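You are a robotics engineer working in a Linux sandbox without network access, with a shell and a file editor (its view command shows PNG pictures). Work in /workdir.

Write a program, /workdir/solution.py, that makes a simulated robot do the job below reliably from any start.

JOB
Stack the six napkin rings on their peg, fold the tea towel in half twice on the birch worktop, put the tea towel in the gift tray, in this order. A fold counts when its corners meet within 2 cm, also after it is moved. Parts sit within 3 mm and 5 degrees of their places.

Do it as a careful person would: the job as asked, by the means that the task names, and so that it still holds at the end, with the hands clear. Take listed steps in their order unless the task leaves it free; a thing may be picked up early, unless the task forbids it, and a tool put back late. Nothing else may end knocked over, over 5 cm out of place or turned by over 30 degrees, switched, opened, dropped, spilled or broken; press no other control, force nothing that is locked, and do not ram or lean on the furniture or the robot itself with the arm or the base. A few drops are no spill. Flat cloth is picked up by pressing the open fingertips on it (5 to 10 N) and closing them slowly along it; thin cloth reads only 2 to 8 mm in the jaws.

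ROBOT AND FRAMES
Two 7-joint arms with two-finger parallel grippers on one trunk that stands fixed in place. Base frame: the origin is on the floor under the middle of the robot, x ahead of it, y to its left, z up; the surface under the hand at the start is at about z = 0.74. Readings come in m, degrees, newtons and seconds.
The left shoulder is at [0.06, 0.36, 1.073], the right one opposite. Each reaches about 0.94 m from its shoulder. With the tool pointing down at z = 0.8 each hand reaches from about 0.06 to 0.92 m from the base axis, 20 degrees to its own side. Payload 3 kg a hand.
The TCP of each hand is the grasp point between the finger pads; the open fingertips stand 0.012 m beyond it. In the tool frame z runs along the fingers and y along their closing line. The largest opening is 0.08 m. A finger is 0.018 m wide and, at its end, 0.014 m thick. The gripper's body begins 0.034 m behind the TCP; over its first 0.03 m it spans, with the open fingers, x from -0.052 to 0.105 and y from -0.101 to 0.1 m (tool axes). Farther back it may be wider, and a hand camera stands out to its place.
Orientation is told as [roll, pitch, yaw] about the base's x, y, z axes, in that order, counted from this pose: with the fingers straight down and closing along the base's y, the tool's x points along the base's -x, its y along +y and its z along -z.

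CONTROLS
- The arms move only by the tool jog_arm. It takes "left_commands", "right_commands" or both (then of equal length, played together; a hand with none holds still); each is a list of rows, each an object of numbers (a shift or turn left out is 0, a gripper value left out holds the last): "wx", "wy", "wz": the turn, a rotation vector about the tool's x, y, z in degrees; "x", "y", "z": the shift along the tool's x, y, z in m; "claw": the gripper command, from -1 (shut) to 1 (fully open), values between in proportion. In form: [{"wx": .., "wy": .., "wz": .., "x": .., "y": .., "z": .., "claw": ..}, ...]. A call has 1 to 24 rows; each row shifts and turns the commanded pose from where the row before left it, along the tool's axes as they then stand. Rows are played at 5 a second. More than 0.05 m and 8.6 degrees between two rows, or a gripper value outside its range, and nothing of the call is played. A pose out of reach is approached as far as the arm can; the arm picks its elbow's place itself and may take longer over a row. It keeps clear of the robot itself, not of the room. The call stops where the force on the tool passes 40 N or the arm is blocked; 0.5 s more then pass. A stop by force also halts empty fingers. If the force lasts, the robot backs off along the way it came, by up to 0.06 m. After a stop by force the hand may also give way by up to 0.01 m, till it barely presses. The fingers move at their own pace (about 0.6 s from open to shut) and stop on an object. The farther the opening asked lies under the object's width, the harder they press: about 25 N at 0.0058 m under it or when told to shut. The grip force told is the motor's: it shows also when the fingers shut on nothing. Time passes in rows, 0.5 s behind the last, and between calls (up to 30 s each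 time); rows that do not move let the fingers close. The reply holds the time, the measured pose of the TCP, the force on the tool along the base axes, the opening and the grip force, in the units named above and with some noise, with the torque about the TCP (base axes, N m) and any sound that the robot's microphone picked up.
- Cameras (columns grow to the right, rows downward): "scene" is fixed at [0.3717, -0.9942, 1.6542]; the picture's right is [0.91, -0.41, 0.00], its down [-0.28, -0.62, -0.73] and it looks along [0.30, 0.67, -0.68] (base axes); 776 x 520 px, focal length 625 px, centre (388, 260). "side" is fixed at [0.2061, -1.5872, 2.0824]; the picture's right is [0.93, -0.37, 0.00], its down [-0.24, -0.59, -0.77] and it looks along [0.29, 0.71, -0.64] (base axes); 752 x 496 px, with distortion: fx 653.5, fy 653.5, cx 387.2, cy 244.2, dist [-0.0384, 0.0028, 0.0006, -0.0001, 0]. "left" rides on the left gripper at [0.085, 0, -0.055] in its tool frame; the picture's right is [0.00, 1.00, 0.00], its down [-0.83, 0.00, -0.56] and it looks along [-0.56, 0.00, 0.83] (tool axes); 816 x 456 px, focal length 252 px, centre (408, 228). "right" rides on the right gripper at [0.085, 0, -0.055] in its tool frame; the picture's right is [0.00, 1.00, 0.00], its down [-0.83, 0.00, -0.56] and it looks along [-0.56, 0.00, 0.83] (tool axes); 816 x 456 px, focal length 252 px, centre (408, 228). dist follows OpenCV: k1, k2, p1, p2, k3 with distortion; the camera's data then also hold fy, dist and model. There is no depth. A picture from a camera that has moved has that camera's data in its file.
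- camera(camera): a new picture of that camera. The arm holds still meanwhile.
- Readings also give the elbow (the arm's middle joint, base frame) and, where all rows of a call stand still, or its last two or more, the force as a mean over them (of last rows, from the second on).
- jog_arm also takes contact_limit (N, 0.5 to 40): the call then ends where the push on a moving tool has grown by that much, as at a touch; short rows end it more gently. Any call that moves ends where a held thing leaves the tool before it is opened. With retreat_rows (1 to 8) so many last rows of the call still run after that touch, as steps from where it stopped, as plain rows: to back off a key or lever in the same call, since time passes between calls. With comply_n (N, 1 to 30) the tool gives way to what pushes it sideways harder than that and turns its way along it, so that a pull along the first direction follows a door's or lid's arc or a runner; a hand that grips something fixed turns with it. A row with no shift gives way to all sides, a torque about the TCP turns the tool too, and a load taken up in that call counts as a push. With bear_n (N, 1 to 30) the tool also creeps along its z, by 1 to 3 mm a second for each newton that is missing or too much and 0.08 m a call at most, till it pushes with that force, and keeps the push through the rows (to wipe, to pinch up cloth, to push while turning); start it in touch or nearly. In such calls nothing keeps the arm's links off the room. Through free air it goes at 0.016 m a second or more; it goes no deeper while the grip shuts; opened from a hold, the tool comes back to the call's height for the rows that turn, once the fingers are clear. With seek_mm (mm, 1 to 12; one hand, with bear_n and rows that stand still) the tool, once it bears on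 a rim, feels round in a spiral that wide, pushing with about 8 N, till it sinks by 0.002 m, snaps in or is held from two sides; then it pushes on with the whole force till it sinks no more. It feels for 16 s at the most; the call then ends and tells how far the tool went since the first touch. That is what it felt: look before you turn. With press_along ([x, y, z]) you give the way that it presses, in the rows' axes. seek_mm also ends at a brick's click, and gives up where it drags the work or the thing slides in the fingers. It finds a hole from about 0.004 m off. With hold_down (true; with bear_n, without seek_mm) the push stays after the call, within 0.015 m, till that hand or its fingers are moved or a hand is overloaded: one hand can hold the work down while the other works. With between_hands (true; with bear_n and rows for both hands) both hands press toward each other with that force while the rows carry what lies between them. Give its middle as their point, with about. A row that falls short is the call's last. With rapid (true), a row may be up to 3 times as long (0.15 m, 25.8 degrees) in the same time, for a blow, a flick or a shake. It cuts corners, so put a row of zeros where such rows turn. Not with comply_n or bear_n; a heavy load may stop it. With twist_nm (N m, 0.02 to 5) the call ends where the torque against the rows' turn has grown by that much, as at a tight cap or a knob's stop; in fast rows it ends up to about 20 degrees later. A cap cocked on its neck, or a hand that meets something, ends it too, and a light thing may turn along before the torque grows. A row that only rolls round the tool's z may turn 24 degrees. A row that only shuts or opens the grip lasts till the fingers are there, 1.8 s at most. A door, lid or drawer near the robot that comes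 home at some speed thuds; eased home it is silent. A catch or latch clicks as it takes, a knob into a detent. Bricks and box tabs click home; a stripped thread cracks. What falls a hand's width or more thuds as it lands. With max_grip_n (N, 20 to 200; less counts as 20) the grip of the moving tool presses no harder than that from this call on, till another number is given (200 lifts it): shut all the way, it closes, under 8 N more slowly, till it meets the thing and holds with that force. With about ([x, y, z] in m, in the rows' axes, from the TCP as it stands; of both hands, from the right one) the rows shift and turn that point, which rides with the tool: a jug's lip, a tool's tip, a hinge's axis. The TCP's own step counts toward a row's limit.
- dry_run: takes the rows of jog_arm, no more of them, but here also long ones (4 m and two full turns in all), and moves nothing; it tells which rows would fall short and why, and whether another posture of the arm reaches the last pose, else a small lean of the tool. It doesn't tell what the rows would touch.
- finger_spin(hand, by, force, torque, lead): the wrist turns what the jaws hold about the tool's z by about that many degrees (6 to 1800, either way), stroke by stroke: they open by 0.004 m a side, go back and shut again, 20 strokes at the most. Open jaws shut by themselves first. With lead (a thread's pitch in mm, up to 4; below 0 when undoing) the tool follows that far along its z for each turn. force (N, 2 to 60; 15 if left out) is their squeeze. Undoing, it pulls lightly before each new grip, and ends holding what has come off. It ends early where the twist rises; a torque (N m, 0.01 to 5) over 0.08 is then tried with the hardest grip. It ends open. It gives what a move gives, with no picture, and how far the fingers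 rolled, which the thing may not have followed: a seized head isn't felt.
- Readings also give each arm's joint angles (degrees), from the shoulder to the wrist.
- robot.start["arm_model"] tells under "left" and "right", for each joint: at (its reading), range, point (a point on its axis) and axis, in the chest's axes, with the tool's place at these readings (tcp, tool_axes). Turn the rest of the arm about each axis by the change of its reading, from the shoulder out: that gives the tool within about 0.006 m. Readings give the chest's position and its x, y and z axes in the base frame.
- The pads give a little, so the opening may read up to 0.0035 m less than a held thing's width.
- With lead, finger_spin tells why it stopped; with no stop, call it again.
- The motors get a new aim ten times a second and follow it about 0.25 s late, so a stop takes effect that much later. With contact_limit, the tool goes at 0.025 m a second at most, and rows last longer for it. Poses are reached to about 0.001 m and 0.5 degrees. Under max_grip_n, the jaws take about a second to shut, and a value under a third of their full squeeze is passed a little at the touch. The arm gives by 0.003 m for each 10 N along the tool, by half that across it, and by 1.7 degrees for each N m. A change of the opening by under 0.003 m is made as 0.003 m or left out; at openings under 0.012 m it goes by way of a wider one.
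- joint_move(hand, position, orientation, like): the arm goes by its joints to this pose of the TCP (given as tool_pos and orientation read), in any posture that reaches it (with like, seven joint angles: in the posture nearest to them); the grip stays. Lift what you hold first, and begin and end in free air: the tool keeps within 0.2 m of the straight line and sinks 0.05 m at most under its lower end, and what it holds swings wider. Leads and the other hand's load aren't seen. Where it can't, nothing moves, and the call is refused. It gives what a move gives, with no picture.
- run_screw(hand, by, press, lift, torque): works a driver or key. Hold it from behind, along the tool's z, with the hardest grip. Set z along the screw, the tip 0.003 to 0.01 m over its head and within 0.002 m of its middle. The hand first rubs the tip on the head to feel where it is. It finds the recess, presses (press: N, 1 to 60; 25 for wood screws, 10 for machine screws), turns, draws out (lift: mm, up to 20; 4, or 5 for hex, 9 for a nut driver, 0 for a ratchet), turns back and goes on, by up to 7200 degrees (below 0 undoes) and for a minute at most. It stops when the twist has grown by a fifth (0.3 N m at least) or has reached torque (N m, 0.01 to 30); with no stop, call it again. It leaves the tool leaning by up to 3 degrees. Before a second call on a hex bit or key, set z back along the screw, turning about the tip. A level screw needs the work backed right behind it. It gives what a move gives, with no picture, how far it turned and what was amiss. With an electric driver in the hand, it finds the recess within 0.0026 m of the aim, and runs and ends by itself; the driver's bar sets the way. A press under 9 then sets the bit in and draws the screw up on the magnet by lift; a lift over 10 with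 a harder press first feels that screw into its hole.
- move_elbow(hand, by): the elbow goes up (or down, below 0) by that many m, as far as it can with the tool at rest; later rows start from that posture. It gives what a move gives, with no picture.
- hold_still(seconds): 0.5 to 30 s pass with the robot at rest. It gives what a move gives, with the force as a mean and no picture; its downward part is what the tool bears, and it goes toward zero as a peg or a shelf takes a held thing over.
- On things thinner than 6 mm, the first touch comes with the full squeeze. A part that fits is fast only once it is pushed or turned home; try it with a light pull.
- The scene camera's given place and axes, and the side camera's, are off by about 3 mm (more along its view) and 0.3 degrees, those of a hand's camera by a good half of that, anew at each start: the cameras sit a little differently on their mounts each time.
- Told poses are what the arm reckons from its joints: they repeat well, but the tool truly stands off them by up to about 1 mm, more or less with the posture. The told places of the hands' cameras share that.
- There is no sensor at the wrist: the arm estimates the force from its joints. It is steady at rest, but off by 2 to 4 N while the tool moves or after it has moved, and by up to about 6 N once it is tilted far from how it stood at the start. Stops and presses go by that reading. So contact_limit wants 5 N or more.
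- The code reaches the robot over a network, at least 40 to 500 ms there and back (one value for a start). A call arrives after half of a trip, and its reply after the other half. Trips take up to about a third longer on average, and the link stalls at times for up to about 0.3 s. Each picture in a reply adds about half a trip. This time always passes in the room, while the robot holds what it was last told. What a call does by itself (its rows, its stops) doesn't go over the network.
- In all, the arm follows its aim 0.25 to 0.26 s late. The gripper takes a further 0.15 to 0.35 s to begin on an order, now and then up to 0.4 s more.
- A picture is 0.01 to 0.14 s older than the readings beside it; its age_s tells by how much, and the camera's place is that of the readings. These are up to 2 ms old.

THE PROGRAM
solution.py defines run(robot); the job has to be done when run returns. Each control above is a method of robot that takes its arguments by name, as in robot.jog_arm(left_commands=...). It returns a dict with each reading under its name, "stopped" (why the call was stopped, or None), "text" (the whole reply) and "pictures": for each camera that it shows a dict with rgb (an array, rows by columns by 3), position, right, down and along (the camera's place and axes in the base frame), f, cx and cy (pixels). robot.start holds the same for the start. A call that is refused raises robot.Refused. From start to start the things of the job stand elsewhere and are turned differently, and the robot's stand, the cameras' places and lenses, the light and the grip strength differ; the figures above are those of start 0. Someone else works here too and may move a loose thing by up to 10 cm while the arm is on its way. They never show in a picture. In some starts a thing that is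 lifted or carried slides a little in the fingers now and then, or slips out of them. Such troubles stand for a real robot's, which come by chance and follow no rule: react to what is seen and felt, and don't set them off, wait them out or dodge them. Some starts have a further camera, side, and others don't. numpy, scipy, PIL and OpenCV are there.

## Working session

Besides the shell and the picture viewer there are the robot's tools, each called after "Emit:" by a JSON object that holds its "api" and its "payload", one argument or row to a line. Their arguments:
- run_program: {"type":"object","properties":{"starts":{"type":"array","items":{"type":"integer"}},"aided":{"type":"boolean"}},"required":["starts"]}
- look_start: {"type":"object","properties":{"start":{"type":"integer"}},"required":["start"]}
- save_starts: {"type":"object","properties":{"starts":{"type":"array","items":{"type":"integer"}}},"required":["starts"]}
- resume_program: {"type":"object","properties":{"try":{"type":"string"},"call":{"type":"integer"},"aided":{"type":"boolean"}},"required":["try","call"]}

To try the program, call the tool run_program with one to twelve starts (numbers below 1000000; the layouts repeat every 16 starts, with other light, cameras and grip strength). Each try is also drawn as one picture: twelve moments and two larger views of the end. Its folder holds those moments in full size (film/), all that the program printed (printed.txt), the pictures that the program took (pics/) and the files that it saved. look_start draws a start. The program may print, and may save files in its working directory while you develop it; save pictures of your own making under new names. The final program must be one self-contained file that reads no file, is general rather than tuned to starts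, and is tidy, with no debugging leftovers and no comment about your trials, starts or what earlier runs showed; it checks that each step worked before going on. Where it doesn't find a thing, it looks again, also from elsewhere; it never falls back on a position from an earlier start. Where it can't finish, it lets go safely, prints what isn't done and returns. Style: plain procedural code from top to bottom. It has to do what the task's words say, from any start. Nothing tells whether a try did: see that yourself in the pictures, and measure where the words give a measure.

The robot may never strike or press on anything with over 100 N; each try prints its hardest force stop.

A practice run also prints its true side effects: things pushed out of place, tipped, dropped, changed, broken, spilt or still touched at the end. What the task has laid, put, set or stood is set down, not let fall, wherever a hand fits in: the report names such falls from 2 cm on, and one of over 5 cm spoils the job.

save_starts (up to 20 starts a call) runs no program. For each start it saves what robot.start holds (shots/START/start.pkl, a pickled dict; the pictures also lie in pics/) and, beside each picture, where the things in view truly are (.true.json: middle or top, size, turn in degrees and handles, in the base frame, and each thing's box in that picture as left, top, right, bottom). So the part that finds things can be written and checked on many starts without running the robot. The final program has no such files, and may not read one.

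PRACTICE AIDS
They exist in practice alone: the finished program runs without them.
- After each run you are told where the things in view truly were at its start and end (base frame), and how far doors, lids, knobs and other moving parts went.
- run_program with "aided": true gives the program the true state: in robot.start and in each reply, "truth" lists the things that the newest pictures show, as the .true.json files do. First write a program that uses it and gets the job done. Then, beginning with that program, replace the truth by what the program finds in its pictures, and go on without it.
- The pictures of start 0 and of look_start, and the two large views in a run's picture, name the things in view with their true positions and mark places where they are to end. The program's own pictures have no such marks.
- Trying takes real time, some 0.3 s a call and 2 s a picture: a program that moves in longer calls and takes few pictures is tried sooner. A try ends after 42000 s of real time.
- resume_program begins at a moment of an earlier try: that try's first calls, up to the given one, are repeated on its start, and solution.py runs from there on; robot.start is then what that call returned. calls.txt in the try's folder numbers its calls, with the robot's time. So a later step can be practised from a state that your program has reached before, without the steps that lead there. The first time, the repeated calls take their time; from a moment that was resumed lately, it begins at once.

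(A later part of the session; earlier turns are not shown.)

```bash
cd /workdir; cat src/b_vision.py src/c_flat.py
```

```text
# ---------------------------------------------------------------- pictures

def colour_maps(log_rgb, reference):
    """Redness, paleness (bluer than the reference) and lightness, all zero for the reference."""
    r, g, b = np.moveaxis(log_rgb - reference, -1, 0)
    return (r - g) + 0.7 * (b - g), (b - g) - 0.7 * (r - g), g


def make_view(picture):
    """A hand camera's picture with colour maps that are balanced on the birch of the worktop."""
    view = dict(picture)
    log_rgb = np.log(cv2.GaussianBlur(picture['rgb'].astype(np.float32), (0, 0), 0.8) + 8.0)
    palm = np.median(log_rgb[-8:, 200:-200].reshape(-1, 3), axis=0)
    coarse = log_rgb[:PALM_ROW:4, ::4].reshape(-1, 3)
    red, pale, light = colour_maps(coarse, palm)
    birch = (np.abs(red + 0.07) < 0.1) & (pale < -0.16) & (light > -0.3)
    reference = np.median(coarse[birch], axis=0) if birch.sum() > 100 else palm + [0.25, 0.16, -0.06]
    view['red'], view['pale'], view['light'] = colour_maps(log_rgb, reference.astype(np.float32))
    return view


def mount_error(picture):
    """How far a hand camera sits off its told place, in its own axes, from where it sees the open pads."""
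    grey = cv2.GaussianBlur(picture['rgb'].astype(np.float32).max(axis=2), (0, 0), 0.7)
    middle = np.array([picture['cx'], picture['cy']])
    pads = []
    for side in (-1, 1):
        u, v = np.round(middle + picture['f'] * PAD_SEEN[:2] * [side, 1] / PAD_SEEN[2]).astype(int)
        window = grey[v - 55:v + 55, u - 50:u + 50]
        black = np.median(window[45:65, 42:58])
        finger = np.median(grey[v + 25:v + 35, u + side * 38 - 4:u + side * 38 + 4])
        dark = cv2.morphologyEx((window < black + 0.4 * (finger - black)).astype(np.uint8), cv2.MORPH_OPEN,
                                cv2.getStructuringElement(cv2.MORPH_ELLIPSE, (11, 11)))
        labels = ndimage.label(dark)[0]
        blob = ndimage.binary_fill_holes(labels == labels[55, 50])
        if not (dark[55, 50] and 1700 < blob.sum() < 3000):
            return None
        pads.append(np.array(ndimage.center_of_mass(blob))[::-1] + [u - 49.5, v - 54.5] - middle)
    scale = 2 * PAD_SEEN[0] / (pads[1][0] - pads[0][0])
    return PAD_SEEN * [0, 1, 1] - scale * np.array([*(pads[0] + pads[1]) / 2, picture['f']])


def project(view, points):
    """Pixel places of points; those behind the camera land far outside the picture."""
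    rays = np.asarray(points, float) - view['position']
    depth = np.maximum(rays @ view['along'], 1e-4)
    x, y = rays @ view['right'] / depth, rays @ view['down'] / depth
    if 'dist' in view:
        k1, k2, p1, p2, k3 = view['dist']
        r2 = np.minimum(x * x + y * y, 4.0)
        radial = 1 + r2 * (k1 + r2 * (k2 + r2 * k3))
        x, y = (x * radial + 2 * p1 * x * y + p2 * (r2 + 2 * x * x),
                y * radial + 2 * p2 * x * y + p1 * (r2 + 2 * y * y))
    return np.stack([view['cx'] + view['f'] * x, view['cy'] + view.get('fy', view['f']) * y], axis=-1) - 0.5


def sample(image, pixels):
    return ndimage.map_coordinates(image, [pixels[..., 1], pixels[..., 0]], order=1, mode='nearest')


def in_sight(view, pixels):
    """Which pixels lie in the picture and are not hidden by the camera's own hand."""
    u, v = pixels[..., 0], pixels[..., 1]
    aside = np.abs(u - view['cx'])
    pad = 2600 * view['opening'] / 2
    finger = (v > 288) & (aside > pad - 18 + 0.4 * np.maximum(v - 365, 0)) & (aside < pad + 48 + 1.1 * (v - 288))
    return (u > 2) & (u < view['rgb'].shape[1] - 3) & (v > 2) & (v < PALM_ROW) & ~finger


def plane_grid(low, high, step, z):
    xs, ys = np.arange(low[0], high[0], step), np.arange(low[1], high[1], step)
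    return with_height(np.stack(np.meshgrid(xs, ys, indexing='ij'), axis=-1), z)


def top_view(view, grid, *names):
    """The named maps at the places of a grid, and which places the camera sees."""
    pixels = project(view, grid)
    return [sample(view[name], pixels) for name in names] + [in_sight(view, pixels)]


# ---------------------------------------------------------------- fitting turned bodies

def outline(view, centre, axis, circles):
    """Points on a turned body's outline as seen in a view, and points just off the body beside them."""
    frame = swing(UP, axis)
    eye = (view['position'] - centre) @ frame
    angles = np.radians(np.arange(0, 360, 6))
    spokes = np.stack([np.cos(angles), np.sin(angles)], axis=-1)
    points, beside = [], []
    for radius, height, side in circles:
        others = circles[circles[:, 2] == side]
        stretch = (others[:, 1] - eye[2]) / (height - eye[2])
        crossing = eye[:2] + stretch[:, None, None] * (radius * spokes - eye[:2])
        margin = side * (np.linalg.norm(crossing, axis=-1) - others[:, :1])
        free = spokes[(margin > -1e-6).all(axis=0)]
        points.append(with_height(radius * free, height))
        beside.append(np.stack([with_height(free * side, 0.0), with_height(free[:, ::-1] * [-1, 1], 0.0)], axis=1))
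    return np.concatenate(points) @ frame.T, np.concatenate(beside) @ frame.T


def outline_pixels(view, centre, offsets, directions):
    """Pixel places of outline points and the outward normals there."""
    pixels = project(view, centre + offsets)
    outward, along = (project(view, centre + offsets + 1e-4 * directions[:, k]) - pixels for k in (0, 1))
    normals = unit(along[:, ::-1] * [-1, 1] + 1e-12)
    return pixels, normals * np.sign((normals * outward).sum(axis=1, keepdims=True))


def ring_edge(view, inner, outer):
    return np.maximum(np.minimum(sample(view['red'], inner), 0.5) - np.minimum(sample(view['red'], outer), 0.5), 0) / 0.15


def peg_edge(view, inner, outer):
    light = sample(view['light'], inner) - sample(view['light'], outer)
    pale = sample(view['pale'], inner) - sample(view['pale'], outer)
    return np.hypot(light, 2.0 * np.minimum(pale, 0)) / 0.1


def fit_body(views, circles, edge, centre, axis, slack, tilt_slack, reach):
    """Fit a turned body's outline to the edges in some views.

    The fit starts from centre and axis and is held to them within slack (per axis) and tilt_slack;
    reach is how far off the start may be. Returns centre, axis and the share of the outline found.
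    """
    start, start_axis = np.array(centre, float), np.array(axis, float)
    centre, axis, swell = start.copy(), start_axis.copy(), 0.0
    hold = 1.0 / np.array([*slack, *np.radians([tilt_slack] * 2), 0.5])
    found = 0.0
    for shrink in (1.0, 1.0, 0.7, 0.7, 0.5, 0.35, 0.25, 0.2, 0.15, 0.1, 0.1):
        frame = swing(UP, axis)
        rows, gaps, hits = [np.diag(hold)], [hold * [*(start - centre), *(start_axis @ frame[:, :2]), -swell]], []
        for view in views:
            offsets, directions = outline(view, centre, axis, circles)
            pixels, normals = outline_pixels(view, centre, offsets, directions)
            usable = in_sight(view, pixels)
            if usable.sum() < 10:
                continue
            offsets, pixels, normals = offsets[usable], pixels[usable], normals[usable]
            spread = max(1.2, shrink * reach * view['f'] / ((centre - view['position']) @ view['along']))
            steps = np.linspace(-2.5, 2.5, 51) * spread
            line = pixels[:, None] + (swell + steps)[None, :, None] * normals[:, None]
            strength = edge(view, line - normals[:, None], line + normals[:, None])
            best = np.argmax(strength * np.exp(-0.5 * (steps / (1.5 * spread)) ** 2), axis=1)
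            gap, sure = steps[best], np.minimum(strength[np.arange(len(best)), best], 1.0)
            moves = [np.broadcast_to(e, offsets.shape) for e in np.eye(3)]
            moves += [np.cross(np.cross(axis, frame[:, k]), offsets) for k in (0, 1)]
            slopes = [((project(view, centre + offsets + 1e-4 * m) - pixels) * normals).sum(axis=1) / 1e-4 for m in moves]
            weight = 0.5 * sure / np.sqrt(spread * (1 + (gap / (0.6 * spread)) ** 2))
            rows.append(np.stack(slopes + [np.ones(len(gap))], axis=1) * weight[:, None])
            gaps.append(gap * weight)
            hits.append((sure > 0.5) & (np.abs(gap) < 1.5))
        if not hits:
            return centre, axis, 0.0
        step = np.linalg.lstsq(np.concatenate(rows), np.concatenate(gaps), rcond=None)[0]
        centre, axis, swell = centre + step[:3], unit(axis + frame[:, :2] @ step[3:5]), swell + step[5]
        found = np.concatenate(hits).mean()
    return centre, axis, found


# ---------------------------------------------------------------- finding rings and peg

def peaks(score, grid, spacing, floor, count):
    """The places of the highest local peaks of a score."""
    is_peak = (score == ndimage.maximum_filter(score, spacing)) & (score > floor)
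    order = np.argsort(-score[is_peak])[:count]
    return grid[is_peak][order]


def fit_lying_ring(views, place, axes, reach=0.003):
    """The best fit of a ring near a place on the worktop, tried from several first tilts."""
    fits = [fit_body(views, RING, ring_edge, with_height(place, TOP + 0.017), axis, (0.02, 0.02, 0.003), 25, reach)
            for axis in axes]
    return max(fits, key=lambda fit: fit[2])


def find_rings(views, low, high):
    """Centre, axis and quality of the rings that lie between two corners, the surest first."""
    step = 0.002
    grid = plane_grid(low, high, step, TOP + 0.018)
    radius = np.hypot(*np.mgrid[-19:20, -19:20]) * step
    band, around = (radius > 0.016) & (radius < 0.025), (radius > 0.031) & (radius < 0.038)
    score = np.zeros(grid.shape[:2])
    for view in views:
        red, seen = top_view(view, grid, 'red')
        red = np.clip(red / 0.45, 0, 1) * seen
        score = np.maximum(score, cv2.filter2D(red, -1, band / band.sum() - 0.7 * around / around.sum()))
    tilts = [UP] + [unit(np.array([x, y, 2.7])) for x, y in ((1, 0), (-1, 0), (0, 1), (0, -1))]
    fits = [fit_lying_ring(views, place, tilts) for place in peaks(score, grid, 15, 0.3, 12)]
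    rings = []
    for ring in sorted(fits, key=lambda fit: -fit[2]):
        if ring[2] > 0.5 and all(np.linalg.norm(ring[0] - other[0]) > 0.03 for other in rings):
            rings.append(ring)
    return rings


def fit_held_ring(view, centre, axis, hand_axes):
    """The ring between the fingers; if it is not where it is expected, where it may have slid to."""
    best = fit_body([view], RING, ring_edge, centre, axis, (0.005, 0.005, 0.005), 15, 0.002)
    for ahead, aside, tilt in itertools.product((0.0, 0.007), (0.0, -0.007, 0.007), (0, -25, 25)):
        if best[2] > 0.8:
            break
        turn = Rotation.from_rotvec(tilt * hand_axes[:, 1], degrees=True)
        fit = fit_body([view], RING, ring_edge, centre + hand_axes @ [aside, 0, ahead], turn.apply(axis),
                       (0.005, 0.005, 0.005), 15, 0.002)
        best = max(best, fit, key=lambda one: one[2])
    return best


def peg_places(view, low, high, stacked):
    """Places between two corners at which the peg's outline matches the picture, the best first."""
    grid = plane_grid(low, high, 0.003, BOARD_TOP)
    toward = unit(view['position'][:2] - grid[..., :2])
    across = toward[..., ::-1] * [-1, 1]
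    spots = [(FOOT_RADIUS, 0.0, a) for a in (-60, -30, 0, 30, 60)] + [(FOOT_RADIUS, 0.012, a) for a in (-120, -90, 90, 120)]
    spots += [(SHAFT_RADIUS, h, a) for h in (0.07, 0.085, 0.1, 0.112, 0.124) for a in (-90, 90)
              if h > FOOT_HEIGHT + stacked * RING_HEIGHT] + [(0.0125, 0.134, a) for a in (140, 180, 220)]
    score = np.zeros(grid.shape[:2])
    for radius, height, angle in spots:
        spoke = with_height(np.cos(np.radians(angle)) * toward + np.sin(np.radians(angle)) * across, 0.0)
        inner, outer = (project(view, grid + (radius + d) * spoke + height * UP) for d in (-0.003, 0.003))
        wooden = (sample(view['pale'], inner) < 0.12) & (sample(view['red'], inner) < 0.2)
        score += np.minimum(peg_edge(view, inner, outer) / 1.5, 1.0) * wooden * in_sight(view, inner)
    return peaks(score / len(spots), grid, 9, 0.3, 4)


def fit_peg(views, foot, axis, stacked, reach):
    """Foot, axis and quality of the peg with some rings already on it."""
    bare = (PEG[:, 0] == FOOT_RADIUS) | (PEG[:, 1] > FOOT_HEIGHT + stacked * RING_HEIGHT)
    return fit_body(views, PEG[bare], peg_edge, with_height(foot, BOARD_TOP), axis, (0.02, 0.02, 0.0015), 1.5, reach)


def find_peg(views, low, high, stacked):
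    """Foot and axis of the peg, or None."""
    fits = [fit_peg(views, place, UP, stacked, 0.003) for view in views for place in peg_places(view, low, high, stacked)]
    best = max(fits, key=lambda fit: fit[2], default=None)
    return best[:2] if best and best[2] > 0.7 else None


def count_stacked(view, peg):
    """How many rings sit on the peg: the levels, from the foot up, at which the shaft is hidden by red."""
    foot, axis = peg
    toward = unit(view['position'][:2] - foot[:2])
    spokes = with_height([turn2(angle) @ toward for angle in range(-60, 61, 10)], 0.0)
    for level in range(RING_COUNT):
        heights = FOOT_HEIGHT + RING_HEIGHT * (level + np.array([0.45, 0.6, 0.75]))
        pixels = project(view, foot + SHAFT_RADIUS * spokes + heights[:, None, None] * axis)
        if np.mean(sample(view['red'], pixels) > 0.2) < 0.5:
            return level
    return RING_COUNT


# ---------------------------------------------------------------- finding the flat things

WORK_AREA = (0.2, -0.75), (1.0, 0.75)
CORNER_SIGNS = np.array([[-1, -1], [1, -1], [1, 1], [-1, 1]])       # near right, then anticlockwise


def birch_map(view):
    return (np.abs(view['red']) < 0.08) & (view['pale'] < 0.13) & (view['light'] > -0.4)


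def board_map(view):
    return (view['pale'] > 0.2) & (view['light'] < 0.0) & (view['red'] < 0.15)


def cloth_map(view):
    """One for the white cloth and its stripes, falling to zero for the worktop."""
    return np.clip(np.maximum(view['pale'] / 0.28, view['red'] / 0.35), 0, 1)


def rim_map(view):
    """Where the picture is darker than its surroundings, as at the tray's walls."""
    closed = cv2.morphologyEx(np.minimum(view['light'], 0.1), cv2.MORPH_CLOSE, np.ones((41, 41), np.uint8))
    return np.clip((closed - view['light']) / 0.35, 0, 1) * (view['pale'] < 0.15)


def from_above(views, grid, make_map, unseen):
    """A map at the places of a grid: its mean over the views that see the place."""
    total, count = np.zeros(grid.shape[:2]), np.zeros(grid.shape[:2])
    for view in views:
        pixels = project(view, grid)
        seen = in_sight(view, pixels)
        total += sample(make_map(view).astype(np.float32), pixels) * seen
        count += seen
    return np.where(count > 0, total / np.maximum(count, 1), unseen).astype(np.float32)


def worktop_limits(views):
    """The x of the worktop's near edge and the y of its left edge, behind which the wall stands."""
    grid = plane_grid((0.1, 0.0), (0.8, 0.95), 0.005, TOP)
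    birch = from_above(views, grid, birch_map, np.nan)
    known, birch = ~np.isnan(birch), np.nan_to_num(birch)
    limits = []
    for axis, inward in ((0, 1), (1, -1)):
        rise = (np.roll(birch, -2 * inward, axis) - np.roll(birch, 2 * inward, axis))
        rise *= np.roll(known, -2, axis) & np.roll(known, 2, axis)
        profile = ndimage.uniform_filter1d(rise.sum(axis=1 - axis), 4)[4:-4]
        strong = np.flatnonzero((profile == ndimage.maximum_filter1d(profile, 9)) & (profile > 0.6 * profile.max()))
        if profile.max() < 15:
            return None
        limits.append(grid[0, 0, axis] + 0.005 * (4 + strong[::inward][0]) + 0.008 * inward)
    return limits


def match_rectangle(values, grid, size, yaws, bands, allowed=True):
    """Centre, yaw and score of the rectangle that fits a map best.

    Each band (inner margin, outer margin, weight) adds the map's mean between two outlines.
    """
    step = grid[1, 0, 0] - grid[0, 0, 0]
    half = int((np.hypot(*size) / 2 + 0.05) / step)
    offsets = np.moveaxis(np.mgrid[-half:half + 1, -half:half + 1], 0, -1) * step
    best = None, None, -np.inf
    for yaw in yaws:
        outside = (np.abs(offsets @ turn2(yaw)) - np.asarray(size) / 2).max(axis=-1)
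        masks = [np.clip(0.5 + np.minimum(outside - inner, outer - outside) / step, 0, 1) for inner, outer, _ in bands]
        kernel = sum(band[2] * mask / mask.sum() for band, mask in zip(bands, masks))
        score = np.where(allowed, cv2.filter2D(values, -1, kernel, borderType=cv2.BORDER_CONSTANT), -np.inf)
        if score.max() > best[2]:
            best = grid[np.unravel_index(score.argmax(), score.shape)][:2], float(yaw), float(score.max())
    return best


def rectangle_corners(centre, yaw, size):
    return centre + CORNER_SIGNS * size / 2 @ turn2(yaw).T


def find_board(views):
    """The corners of the ring board, or None."""
    grid = plane_grid(*WORK_AREA, 0.005, BOARD_TOP)
    values = from_above(views, grid, board_map, 0.0) - from_above(views, grid, birch_map, 0.0)
    centre, yaw, score = match_rectangle(values, grid, BOARD_SIZE, range(-90, 90, 5), [(-1, 0, 0.5), (0, 0.03, -0.5)])
    return rectangle_corners(centre, yaw, BOARD_SIZE) if score > 0.45 else None


def find_tray(views):
    """Centre of the tray and the yaw of its long side, or None."""
    grid = plane_grid(*WORK_AREA, 0.004, TOP + TRAY_HEIGHT / 2)
    bands = [(-0.01, 0.006, 1.0), (-0.05, -0.02, -1.0)]
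    centre, yaw, score = match_rectangle(from_above(views, grid, rim_map, 0.0), grid, TRAY_SIZE, range(-90, 90, 2), bands)
    return (centre, yaw) if score > 0.25 else None


def inside(points, corners, margin):
    """Which points lie within a margin of a convex outline, whose corners run anticlockwise."""
    sides = unit(np.roll(corners, -1, axis=0) - corners)
    inward = sides[:, ::-1] * [-1, 1]
    return (points[..., :2] @ inward.T - (corners * inward).sum(axis=1) > -margin).all(axis=-1)


def cloth_from_above(views, grid, board, unseen):
    """The cloth map without the board, which is as pale as the cloth but darker."""
    return from_above(views, grid, cloth_map, unseen) * (1 - inside(grid, board, 0.02) * from_above(views, grid, board_map, 0.0))


def find_towel(views, board, size, yaws):
    """Centre, yaw and score of the place where a cloth of that size lies."""
    grid = plane_grid(*WORK_AREA, 0.005, TOP + 0.002)
    values = 2 * cloth_from_above(views, grid, board, 0.5) - 1
    return match_rectangle(values, grid, size, yaws, [(-1, 0, 0.5), (0, 0.03, -0.5)], allowed=grid[..., 0] < 0.84)


def cloth_outline(views, board, centre, yaw, size):
    """The outline of the cloth that lies about a rectangle, as points on the worktop."""
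    reach = np.hypot(*size) / 2 + 0.05
    grid = plane_grid(centre - reach, centre + reach, 0.001, TOP + 0.002)
    near = inside(grid, rectangle_corners(centre, yaw, size), 0.04)
    cloth = cloth_from_above(views, grid, board, 0.0)
    mask = ndimage.binary_fill_holes((cloth > 0.55) & near).astype(np.uint8)
    contours = cv2.findContours(cv2.morphologyEx(mask, cv2.MORPH_OPEN, np.ones((3, 3), np.uint8)),
                                cv2.RETR_EXTERNAL, cv2.CHAIN_APPROX_NONE)[0]
    if not contours:
        return None
    columns, rows = max(contours, key=cv2.contourArea)[:, 0].T
    return grid[rows, columns, :2]


def outline_corners(points, yaw):
    """The four points of an outline that stand out farthest along the diagonals."""
    along = points @ turn2(yaw) @ CORNER_SIGNS.T
    weights = np.exp((along - along.max(axis=0)) / 0.0007)
    return weights.T @ points / weights.sum(axis=0)[:, None] + 0.001 * CORNER_SIGNS @ turn2(yaw).T
```

```bash
cd /workdir; cat src/e_rings.py; ls runs | tail -30; ls tools shots
```

```text
# ---------------------------------------------------------------- stacking the rings

TRAVEL_HEIGHT = BOARD_TOP + PEG_HEIGHT + 0.06
RING_OPENING = 0.064
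RING_AREA = (0.22, 0.0), (0.82, 0.7)
SURVEY_POSES = [pose((0.38, 0.38, 1.0), lean=(8, 0)), pose((0.53, 0.3, 1.0)),
                pose((0.66, 0.36, 1.0)), pose((0.48, 0.14, 1.0), lean=(8, 0))]


def survey_rings(cell):
    """Find the peg, count the rings on it and find the loose ones; look from more places if some are missing."""
    rise(cell, ['left'], TRAVEL_HEIGHT)
    views = cell['ring views'] = []
    for place in SURVEY_POSES:
        travel(cell, {'left': [place]}, width=0.08)
        views.append(look(cell, 'left'))
        if len(views) < 2:
            continue
        cell['edges'] = cell['edges'] or worktop_limits(views)
        cell['peg'] = find_peg(views, *RING_AREA, cell['stacked'])
        if cell['peg'] is None or cell['edges'] is None:
            continue
        foot = cell['peg'][0]
        cell['stacked'] = count_stacked(max(views[:2], key=lambda view: np.linalg.norm(view['position'] - foot)), cell['peg'])
        loose = [ring for ring in find_rings(views, *RING_AREA) if np.linalg.norm((ring[0] - foot)[:2]) > 0.04]
        cell['rings'] = loose[:RING_COUNT - cell['stacked']]
        if len(cell['rings']) + cell['stacked'] == RING_COUNT and all(ring[2] > 0.65 for ring in cell['rings']):
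            return
    if cell['peg'] is None or cell['edges'] is None:
        raise GiveUp('the peg on the worktop was not found')
    if not cell['rings']:
        raise GiveUp('%d of the rings were not found' % (RING_COUNT - cell['stacked']))


def box_distance(points, boxes):
    """The distance of each point from the nearest of some boxes, below zero inside one."""
    beyond = np.maximum(boxes[:, None, 0] - points, points - boxes[:, None, 1])
    return (np.linalg.norm(np.maximum(beyond, 0), axis=2) + np.minimum(beyond.max(axis=2), 0)).min(axis=0)


def ring_grasps(cell, ring, like=None):
    """Poses for gripping a ring with the pads flat on its sides, the roomiest and easiest first."""
    centre, axis = ring[:2]
    foot, peg_axis = cell['peg']
    spokes = with_height([turn2(angle)[0] for angle in range(0, 360, 15)], 0.0)
    heights = np.arange(0.02, PEG_HEIGHT - 0.01, 0.01)
    shaft = foot + heights[:, None] * peg_axis
    girth = np.where(heights < FOOT_HEIGHT + RING_HEIGHT * cell['stacked'] + 0.01, RING_RADIUS + 0.002, SHAFT_RADIUS)
    rims = [foot + FOOT_RADIUS * spokes + FOOT_HEIGHT * UP]
    rims += [other[0] + RING_RADIUS * spokes @ swing(UP, other[1]).T + 0.009 * other[1]
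             for other in cell['rings'] if other is not ring]
    rims = np.concatenate(rims)
    inner, outer = RING_OPENING / 2, RING_OPENING / 2 + 0.018
    boxes = np.concatenate([HAND_BOXES, [[[-0.01, inner, -0.3], [0.01, outer, TIP]],
                                         [[-0.01, -outer, -0.3], [0.01, -inner, TIP]]]])
    corners = np.array([[box[i, 0], box[j, 1], box[1, 2]] for box in boxes for i in (0, 1) for j in (0, 1)])
    bearing = np.degrees(np.arctan2(*(centre - LEFT_SHOULDER)[1::-1]))
    ranked = []
    for yaw, pitch in itertools.product(range(-150, 101, 10), range(-45, 46, 5)):
        axes = swing(UP, axis) @ Rotation.from_euler('yz', [pitch, yaw], degrees=True).as_matrix() @ FINGERS_DOWN
        along = axes[:, 2]
        tips = corners[8:] * [0.9, 0.9, 1] @ axes.T
        shy = max((-0.0065 - (tips @ axis).min()) / -(along @ axis), (TOP + 0.005 - centre[2] - tips[:, 2].min()) / -along[2])
        place = centre - min(shy, 0.011) * along
        hand_up = -along
        outward = unit(place - LEFT_SHOULDER - ((place - LEFT_SHOULDER) @ UP) * UP)
        wrists = place + np.array([[0.207], [0.26], [0.32]]) * hand_up - 0.088 * unit(outward - (outward @ hand_up) * hand_up)
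        wanting = [0.014 - (box_distance((shaft - place) @ axes, boxes) - girth).min(),
                   0.007 - box_distance((rims - place) @ axes, boxes).min(),
                   BOARD_TOP + 0.008 - (place[2] + corners[:8] @ axes[2]).min(),
                   0.224 - np.linalg.norm(wrists - LEFT_SHOULDER, axis=1).min(),
                   max((place + 0.3 * hand_up)[1] + 0.09, (place[1] + corners @ axes[1]).max() + 0.015) - cell['edges'][1]]
        cost = 2000 * np.maximum(wanting, 0).sum() + 0.12 * abs(pitch) + 0.02 * abs(yaw) + max(yaw - bearing - 100, 0)
        cost += 0.25 * abs(np.degrees(np.arcsin(axes[2, 1]))) + 0.05 * angle_between(hand_up, UP)
        grasp = pose_of(place, axes)
        if like is not None:
            cost += 0.06 * np.linalg.norm(grasp[3:] - like[3:])
        ranked.append((cost, grasp))
    return [grasp for cost, grasp in sorted(ranked, key=lambda pair: pair[0])]


def entry_for(grasp):
    return backed_off(grasp, (TRAVEL_HEIGHT - grasp[2]) / -axes_of(grasp)[2, 2])


def pick_ring(cell, ring):
    """Look at a ring from close by and lift it; returns its centre and axis in the hand, or None."""
    grasps = ring_grasps(cell, ring)
    grasp = next((one for one in grasps[:8] if in_reach(cell, 'left', [entry_for(one), one])), grasps[0])
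    path = [entry_for(grasp), backed_off(grasp, 0.065)]
    for _ in range(3):
        if not move(cell, {'left': path}, width=RING_OPENING):
            return None
        view = look(cell, 'left')
        seen = fit_lying_ring([view], ring[0], [ring[1], UP], 0.004)
        if seen[2] < 0.65:
            return None
        if np.linalg.norm(seen[0] - ring[0]) < 0.004:
            seen = fit_lying_ring([view, view] + cell['ring views'], seen[0], [seen[1], ring[1], UP], 0.002)
        cell['rings'] = [seen if other is ring else other for other in cell['rings']]
        ring, before = seen, grasp
        grasp = ring_grasps(cell, ring, like=before)[0]
        if np.linalg.norm(grasp[:3] - before[:3]) < 0.007 and np.linalg.norm(grasp[3:] - before[3:]) < 13:
            break
        path = [entry_for(before), entry_for(grasp), backed_off(grasp, 0.065)]
    move(cell, {'left': [backed_off(grasp, 0.05), backed_off(grasp, 0.02)]}, step=0.02)
    move(cell, {'left': [grasp]}, step=0.01, contact_limit=8)
    reached = hand_pose(cell, 'left')
    if np.linalg.norm(reached[:3] - grasp[:3]) > 0.007:
        return None
    set_opening(cell, ['left'], 0.0)
    if abs(opening(cell, 'left') - 0.045) > 0.004:
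        set_opening(cell, ['left'], RING_OPENING)
        return None
    cell['rings'] = [other for other in cell['rings'] if other is not ring]
    move(cell, {'left': [backed_off(grasp, 0.02), entry_for(grasp)]}, step=0.03)
    return (ring[0] - reached[:3]) @ axes_of(reached) * [1, 0, 1], ring[1] @ axes_of(reached)


def holds_ring(cell):
    return opening(cell, 'left') > 0.035


def look_in_hand(cell, held):
    """A view, and the ring's centre and axis in the hand as it shows them (None if it does not)."""
    view, now = look(cell, 'left'), hand_pose(cell, 'left')
    axes = axes_of(now)
    centre, axis, quality = fit_held_ring(view, now[:3] + axes @ held[0], axes @ held[1], axes)
    return view, ((centre - now[:3]) @ axes, axis @ axes) if quality > 0.6 else None


def over_peg(cell):
    """The upright pose from which the left camera sees the whole peg past a held ring."""
    return pose(with_height(cell['peg'][0] + [0.015, 0, 0], TRAVEL_HEIGHT + 0.005))


def check_peg(cell, view):
    """Measure the peg anew; returns False if it is no longer where it was."""
    foot, axis, quality = fit_peg([view], *cell['peg'], cell['stacked'], 0.003)
    if quality > 0.7:
        cell['peg'] = foot, axis
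        return True
    cell['peg'] = find_peg([view], *RING_AREA, cell['stacked']) or cell['peg']
    return False


def threading_pose(cell, held, height):
    """The pose that holds the ring on the peg's axis with its middle that high above the peg's foot."""
    foot, axis = cell['peg']
    axes = swing(FINGERS_DOWN @ held[1], axis) @ FINGERS_DOWN
    return pose_of(foot + height * axis - axes @ held[0], axes)


def thread_ring(cell, held):
    """Bring the held ring over the peg, lower it as far as the hand can follow, and let it go there."""
    above = PEG_HEIGHT + RING_HEIGHT / 2 + 0.008
    for attempt in range(6):
        if not holds_ring(cell):
            return
        rise(cell, ['left'], TRAVEL_HEIGHT)
        move(cell, {'left': [over_peg(cell) - pose((0.04 * (attempt % 3 == 2), 0, 0))]}, step=0.035)
        if not holds_ring(cell):
            return
        view, seen = look_in_hand(cell, held)
        held = seen or held
        if not check_peg(cell, view):
            continue
        ready = threading_pose(cell, held, above)
        move(cell, {'left': [threading_pose(cell, held, above + 0.025), ready]}, step=0.02)
        if not holds_ring(cell):
            return
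        view, seen = look_in_hand(cell, held)
        held = seen or held
        foot, _, quality = fit_peg([view], *cell['peg'], cell['stacked'], 0.002)
        better = threading_pose(cell, held, above)
        if quality < 0.4 or np.linalg.norm(foot - cell['peg'][0]) > 0.005 or np.linalg.norm(better[:3] - ready[:3]) > 0.006:
            continue
        slant = -axes_of(better)[:, 2] @ cell['peg'][1]
        palm_stop = PEG_HEIGHT - SHAFT_RADIUS - (PALM + held[0][2] - SHAFT_RADIUS - 0.004) / slant
        seat = FOOT_HEIGHT + RING_HEIGHT * (cell['stacked'] + 0.5) + 0.001
        lowest = threading_pose(cell, held, max(palm_stop, seat))
        move(cell, {'left': [better, lowest]}, step=0.008, contact_limit=6)
        now = hand_pose(cell, 'left')
        threaded = (now[:3] + axes_of(now) @ held[0] - cell['peg'][0]) @ cell['peg'][1] < PEG_HEIGHT - 0.01
        if threaded:
            set_opening(cell, ['left'], RING_OPENING)
        move(cell, {'left': [threading_pose(cell, held, above + 0.02)]}, step=0.025)
        if threaded:
            return
    raise GiveUp('a ring does not go on the peg')


def stack_rings(cell):
    for _ in range(RING_COUNT + 10):
        if not cell['rings']:
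            survey_rings(cell)
        if cell['stacked'] == RING_COUNT:
            return
        ring = min(cell['rings'], key=lambda one: np.linalg.norm(one[0] - cell['peg'][0]))
        held = pick_ring(cell, ring)
        if held is None:
            cell['rings'] = []
            continue
        thread_ring(cell, held)
        rise(cell, ['left'], TRAVEL_HEIGHT - 0.03)
        travel(cell, {'left': [over_peg(cell) - pose((0.06, 0, 0))]}, width=0.08)
        view = look(cell, 'left')
        cell['stacked'] += 1
        if not check_peg(cell, view) or count_stacked(view, cell['peg']) != cell['stacked']:
            cell['rings'] = []
        elif cell['stacked'] == RING_COUNT:
            return
        cell['stacked'] = min(cell['stacked'], RING_COUNT)
    raise GiveUp('the rings could not all be stacked')


022_start346
022_start350
022_start362
022_start366
022_start378
022_start382
023_start394
023_start398
023_start410
023_start414
023_start426
023_start430
023_start442
023_start446
023_start458
023_start462
023_start474
023_start478
024_start490
024_start494
024_start506
024_start510
024_start522
024_start526
024_start538
024_start542
024_start554
024_start558
024_start570
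024_start574
shots:
0
1
10
11
12
13
14
15
16
17
18
19
2
20
21
22
23
24
25
26
27
28
29
3
30
31
4
5
6
7
8
9

tools:
col.py
data.py
elb.py
ik.py
lay.py
mont.py
p5.py
show.sh
summ.py
t2.py
t3.py
t4.py
t5.py
t6.py
t7.py
t8.py
t_flat.py
t_flat2.py
t_ring.py
top.py
v.py
```

View /workdir/start0/pics/000_scene.png

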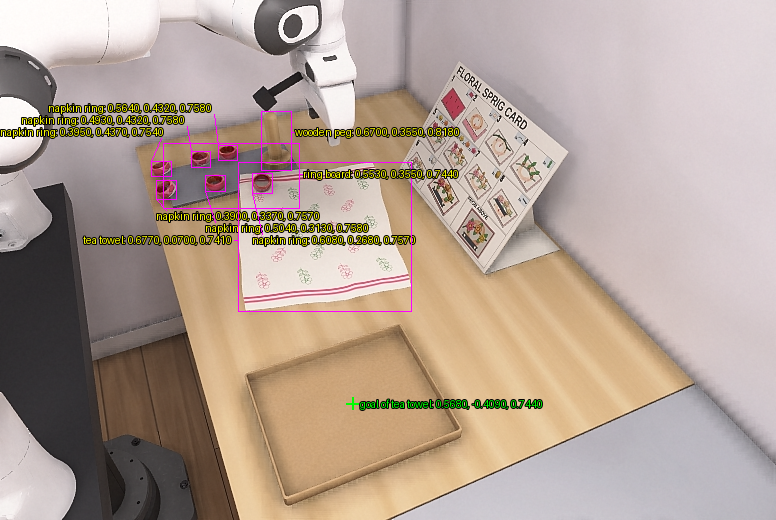

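```bash
cd /workdir; cat tools/lay.py tools/data.py tools/mont.py; python3 tools/lay.py 2>&1 | head -60; ls view | tail -20
```

```text
import json,numpy as np,glob,cv2
from PIL import Image
ims=[]
for s in range(16):
    th={}
    for f in sorted(glob.glob(f'shots/{s}/pics/000_*.true.json')+glob.glob(f'shots/{s+16}/pics/000_*.true.json')):
        for t in json.load(open(f))['things']: th[(t['name'],tuple(t.get('centre',t.get('top'))))]=t
    T=list(th.values()); tw=[t for t in T if t['name']=='tea towel'][0]; C=np.array(tw['corners'])[:,:2].astype(np.float32)
    d=lambda p: cv2.pointPolygonTest((C*1000).reshape(-1,1,2),(p[0]*1000,p[1]*1000),True)
    peg=([t for t in T if t['name']=='wooden peg']+[{'centre':[.3,.6],'tilt':-1}])[0]
    R=[t for t in T if t['name']=='napkin ring']
    print(s,'peg in by %.0f tilt %s'%(d(peg['centre']),peg['tilt']),'rings',[(round(d(r['centre'])),r['tilt']) for r in R if d(r['centre'])>-35],'top',tw['top_z'])
    im=np.full((420,300,3),255,np.uint8); P=lambda p:(int((p[0]-.2)*330),int((.7-p[1])*330))
    def rect(t,col):
        c=np.array(t.get('centre',t.get('top'))[:2]); a=np.radians(t['yaw']); Q=np.array([[np.cos(a),-np.sin(a)],[np.sin(a),np.cos(a)]])
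        cv2.polylines(im,[np.array([P(c+Q@(np.array(t['size'][:2])*k/2)) for k in ([1,1],[1,-1],[-1,-1],[-1,1])])],True,col)
    for t in T:
        if t['name'] in('birch worktop','gift tray','ring board'): rect(t,(120,80,0))
    wt=[t for t in T if t['name']=='birch worktop'][0]['top']
    cv2.line(im,P((wt[0]+.197,wt[1]-.21)),P((wt[0]+.197,wt[1]+.21)),(0,160,0),2)
    cv2.polylines(im,[np.array([P(c) for c in C])],True,(0,0,255))
    cv2.circle(im,P(peg['centre']),int(.038*330),(0,0,0))
    for r in R: cv2.circle(im,P(r['centre']),int(.023*330),(255,0,0))
    cv2.putText(im,str(s),(4,14),0,.5,(0,0,0)); ims.append(im)
M=np.vstack([np.hstack(ims[i:i+6]+[ims[0]*0]*(6-len(ims[i:i+6]))) for i in (0,6,12)]); Image.fromarray(M).save('view/a.png')
import sys,pickle,glob,json; sys.path.insert(0,'tools'); sys.path.insert(0,'.')
import numpy as np, cv2, v as V
from PIL import Image
import importlib.util,types
S=types.ModuleType('S'); exec(''.join(open(f).read() for f in sorted(glob.glob('/workdir/src/[a-z]_*.py'))),S.__dict__)
np.set_printoptions(suppress=True,precision=4,linewidth=200)
def views(run):
    """list of (call number, hand, view, truth, reading)"""
    L=pickle.load(open(f'runs/{run}/log.pkl','rb')); files=[f for f in sorted(glob.glob(f'runs/{run}/pics/*.png'),key=lambda f:int(f.split('/')[-1].split('_')[0])) if not f.split('/')[-1].startswith('000')]
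    cams=[l for l in L if l[1]=='camera']; files=files[len(files)-len(cams):]
    out=[]; last=None; mount={'left':[],'right':[]}; k=0
    for n,name,kw,r in L:
        if 'left_tool_pos' in r: last=r
        if name=='camera':
            f=files[k]; k+=1; h=kw['camera']
            if h not in mount: continue
            p=V.load(f); p['file']=f
            class R:
                def camera(self,camera): return {'pictures':{camera:p}}
            out.append((n,h,S.look({'robot':R(),'now':last,'mount':mount},h),r.get('truth'),last))
    return out
def sheet(ims,cols,out):
    h=max(i.shape[0] for i in ims); w=max(i.shape[1] for i in ims); M=np.zeros((h*((len(ims)+cols-1)//cols),w*cols,3),np.uint8)
    for i,im in enumerate(ims): M[i//cols*h:i//cols*h+im.shape[0],i%cols*w:i%cols*w+im.shape[1]]=im
    Image.fromarray(M).save(out)
def draw(view,c,a,circ,size=380,span=.07,txt=''):
    o,d=S.outline(view,c,a,circ); px=S.project(view,c+o); m=px.mean(0); k=size/(span*view['f']/((c-view['position'])@view['along']))
    M=np.array([[k,0,size/2-k*m[0]],[0,k,size/2-k*m[1]]])
    im=cv2.warpAffine(view['rgb'],M,(size,size),flags=cv2.INTER_CUBIC)
    for u in px: cv2.circle(im,tuple(int(round(x)) for x in M@[*u,1]),1,(0,255,0),-1)
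    cv2.putText(im,txt,(4,14),0,.45,(0,0,255),1)
    return im
import sys,glob
from PIL import Image,ImageDraw
out=sys.argv[1]; cols=int(sys.argv[2]); sc=float(sys.argv[3]); fs=sys.argv[4:]
ims=[Image.open(f).convert('RGB') for f in fs]
ims=[i.resize((int(i.width*sc),int(i.height*sc)),Image.LANCZOS) for i in ims]
W=max(i.width for i in ims);H=max(i.height for i in ims)
M=Image.new('RGB',(W*cols,H*((len(ims)+cols-1)//cols)))
for i,im in enumerate(ims):
    ImageDraw.Draw(im).text((3,3),'/'.join(fs[i].split('/')[-3:]),fill=(0,0,255))
    M.paste(im,((i%cols)*W,(i//cols)*H))
M.save(out)
0 peg in by -42 tilt 0 rings [(53, 20), (53, 20)] top 0.753
1 peg in by -43 tilt 0 rings [(-15, 20)] top 0.769
2 peg in by -27 tilt 1 rings [(54, 16), (-11, 24), (62, 15)] top 0.754
3 peg in by 23 tilt 1 rings [(-5, 3)] top 0.751
4 peg in by -20 tilt 1 rings [(-32, 0), (36, 14)] top 0.753
5 peg in by -72 tilt 0 rings [(18, 19)] top 0.755
6 peg in by -29 tilt 0 rings [(69, 18)] top 0.752
7 peg in by 16 tilt 0 rings [(-26, 0), (80, 20)] top 0.753
8 peg in by -5 tilt 1 rings [(31, 21)] top 0.752
9 peg in by -45 tilt 0 rings [(-26, 0), (7, 16)] top 0.751
10 peg in by -54 tilt 0 rings [(-17, 15)] top 0.753
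11 peg in by 4 tilt 2 rings [(39, 19), (40, 19)] top 0.752
12 peg in by -11 tilt 1 rings [] top 0.752
13 peg in by -46 tilt 0 rings [(-10, 2), (54, 18)] top 0.751
14 peg in by -61 tilt 0 rings [(-9, 3)] top 0.752
15 peg in by -12 tilt 1 rings [(-5, 3), (70, 17)] top 0.752
a.png
b.png
m_left_0.png
m_left_1.png
m_right_0.png
m_right_1.png
m_scene_0.png
m_scene_1.png
```

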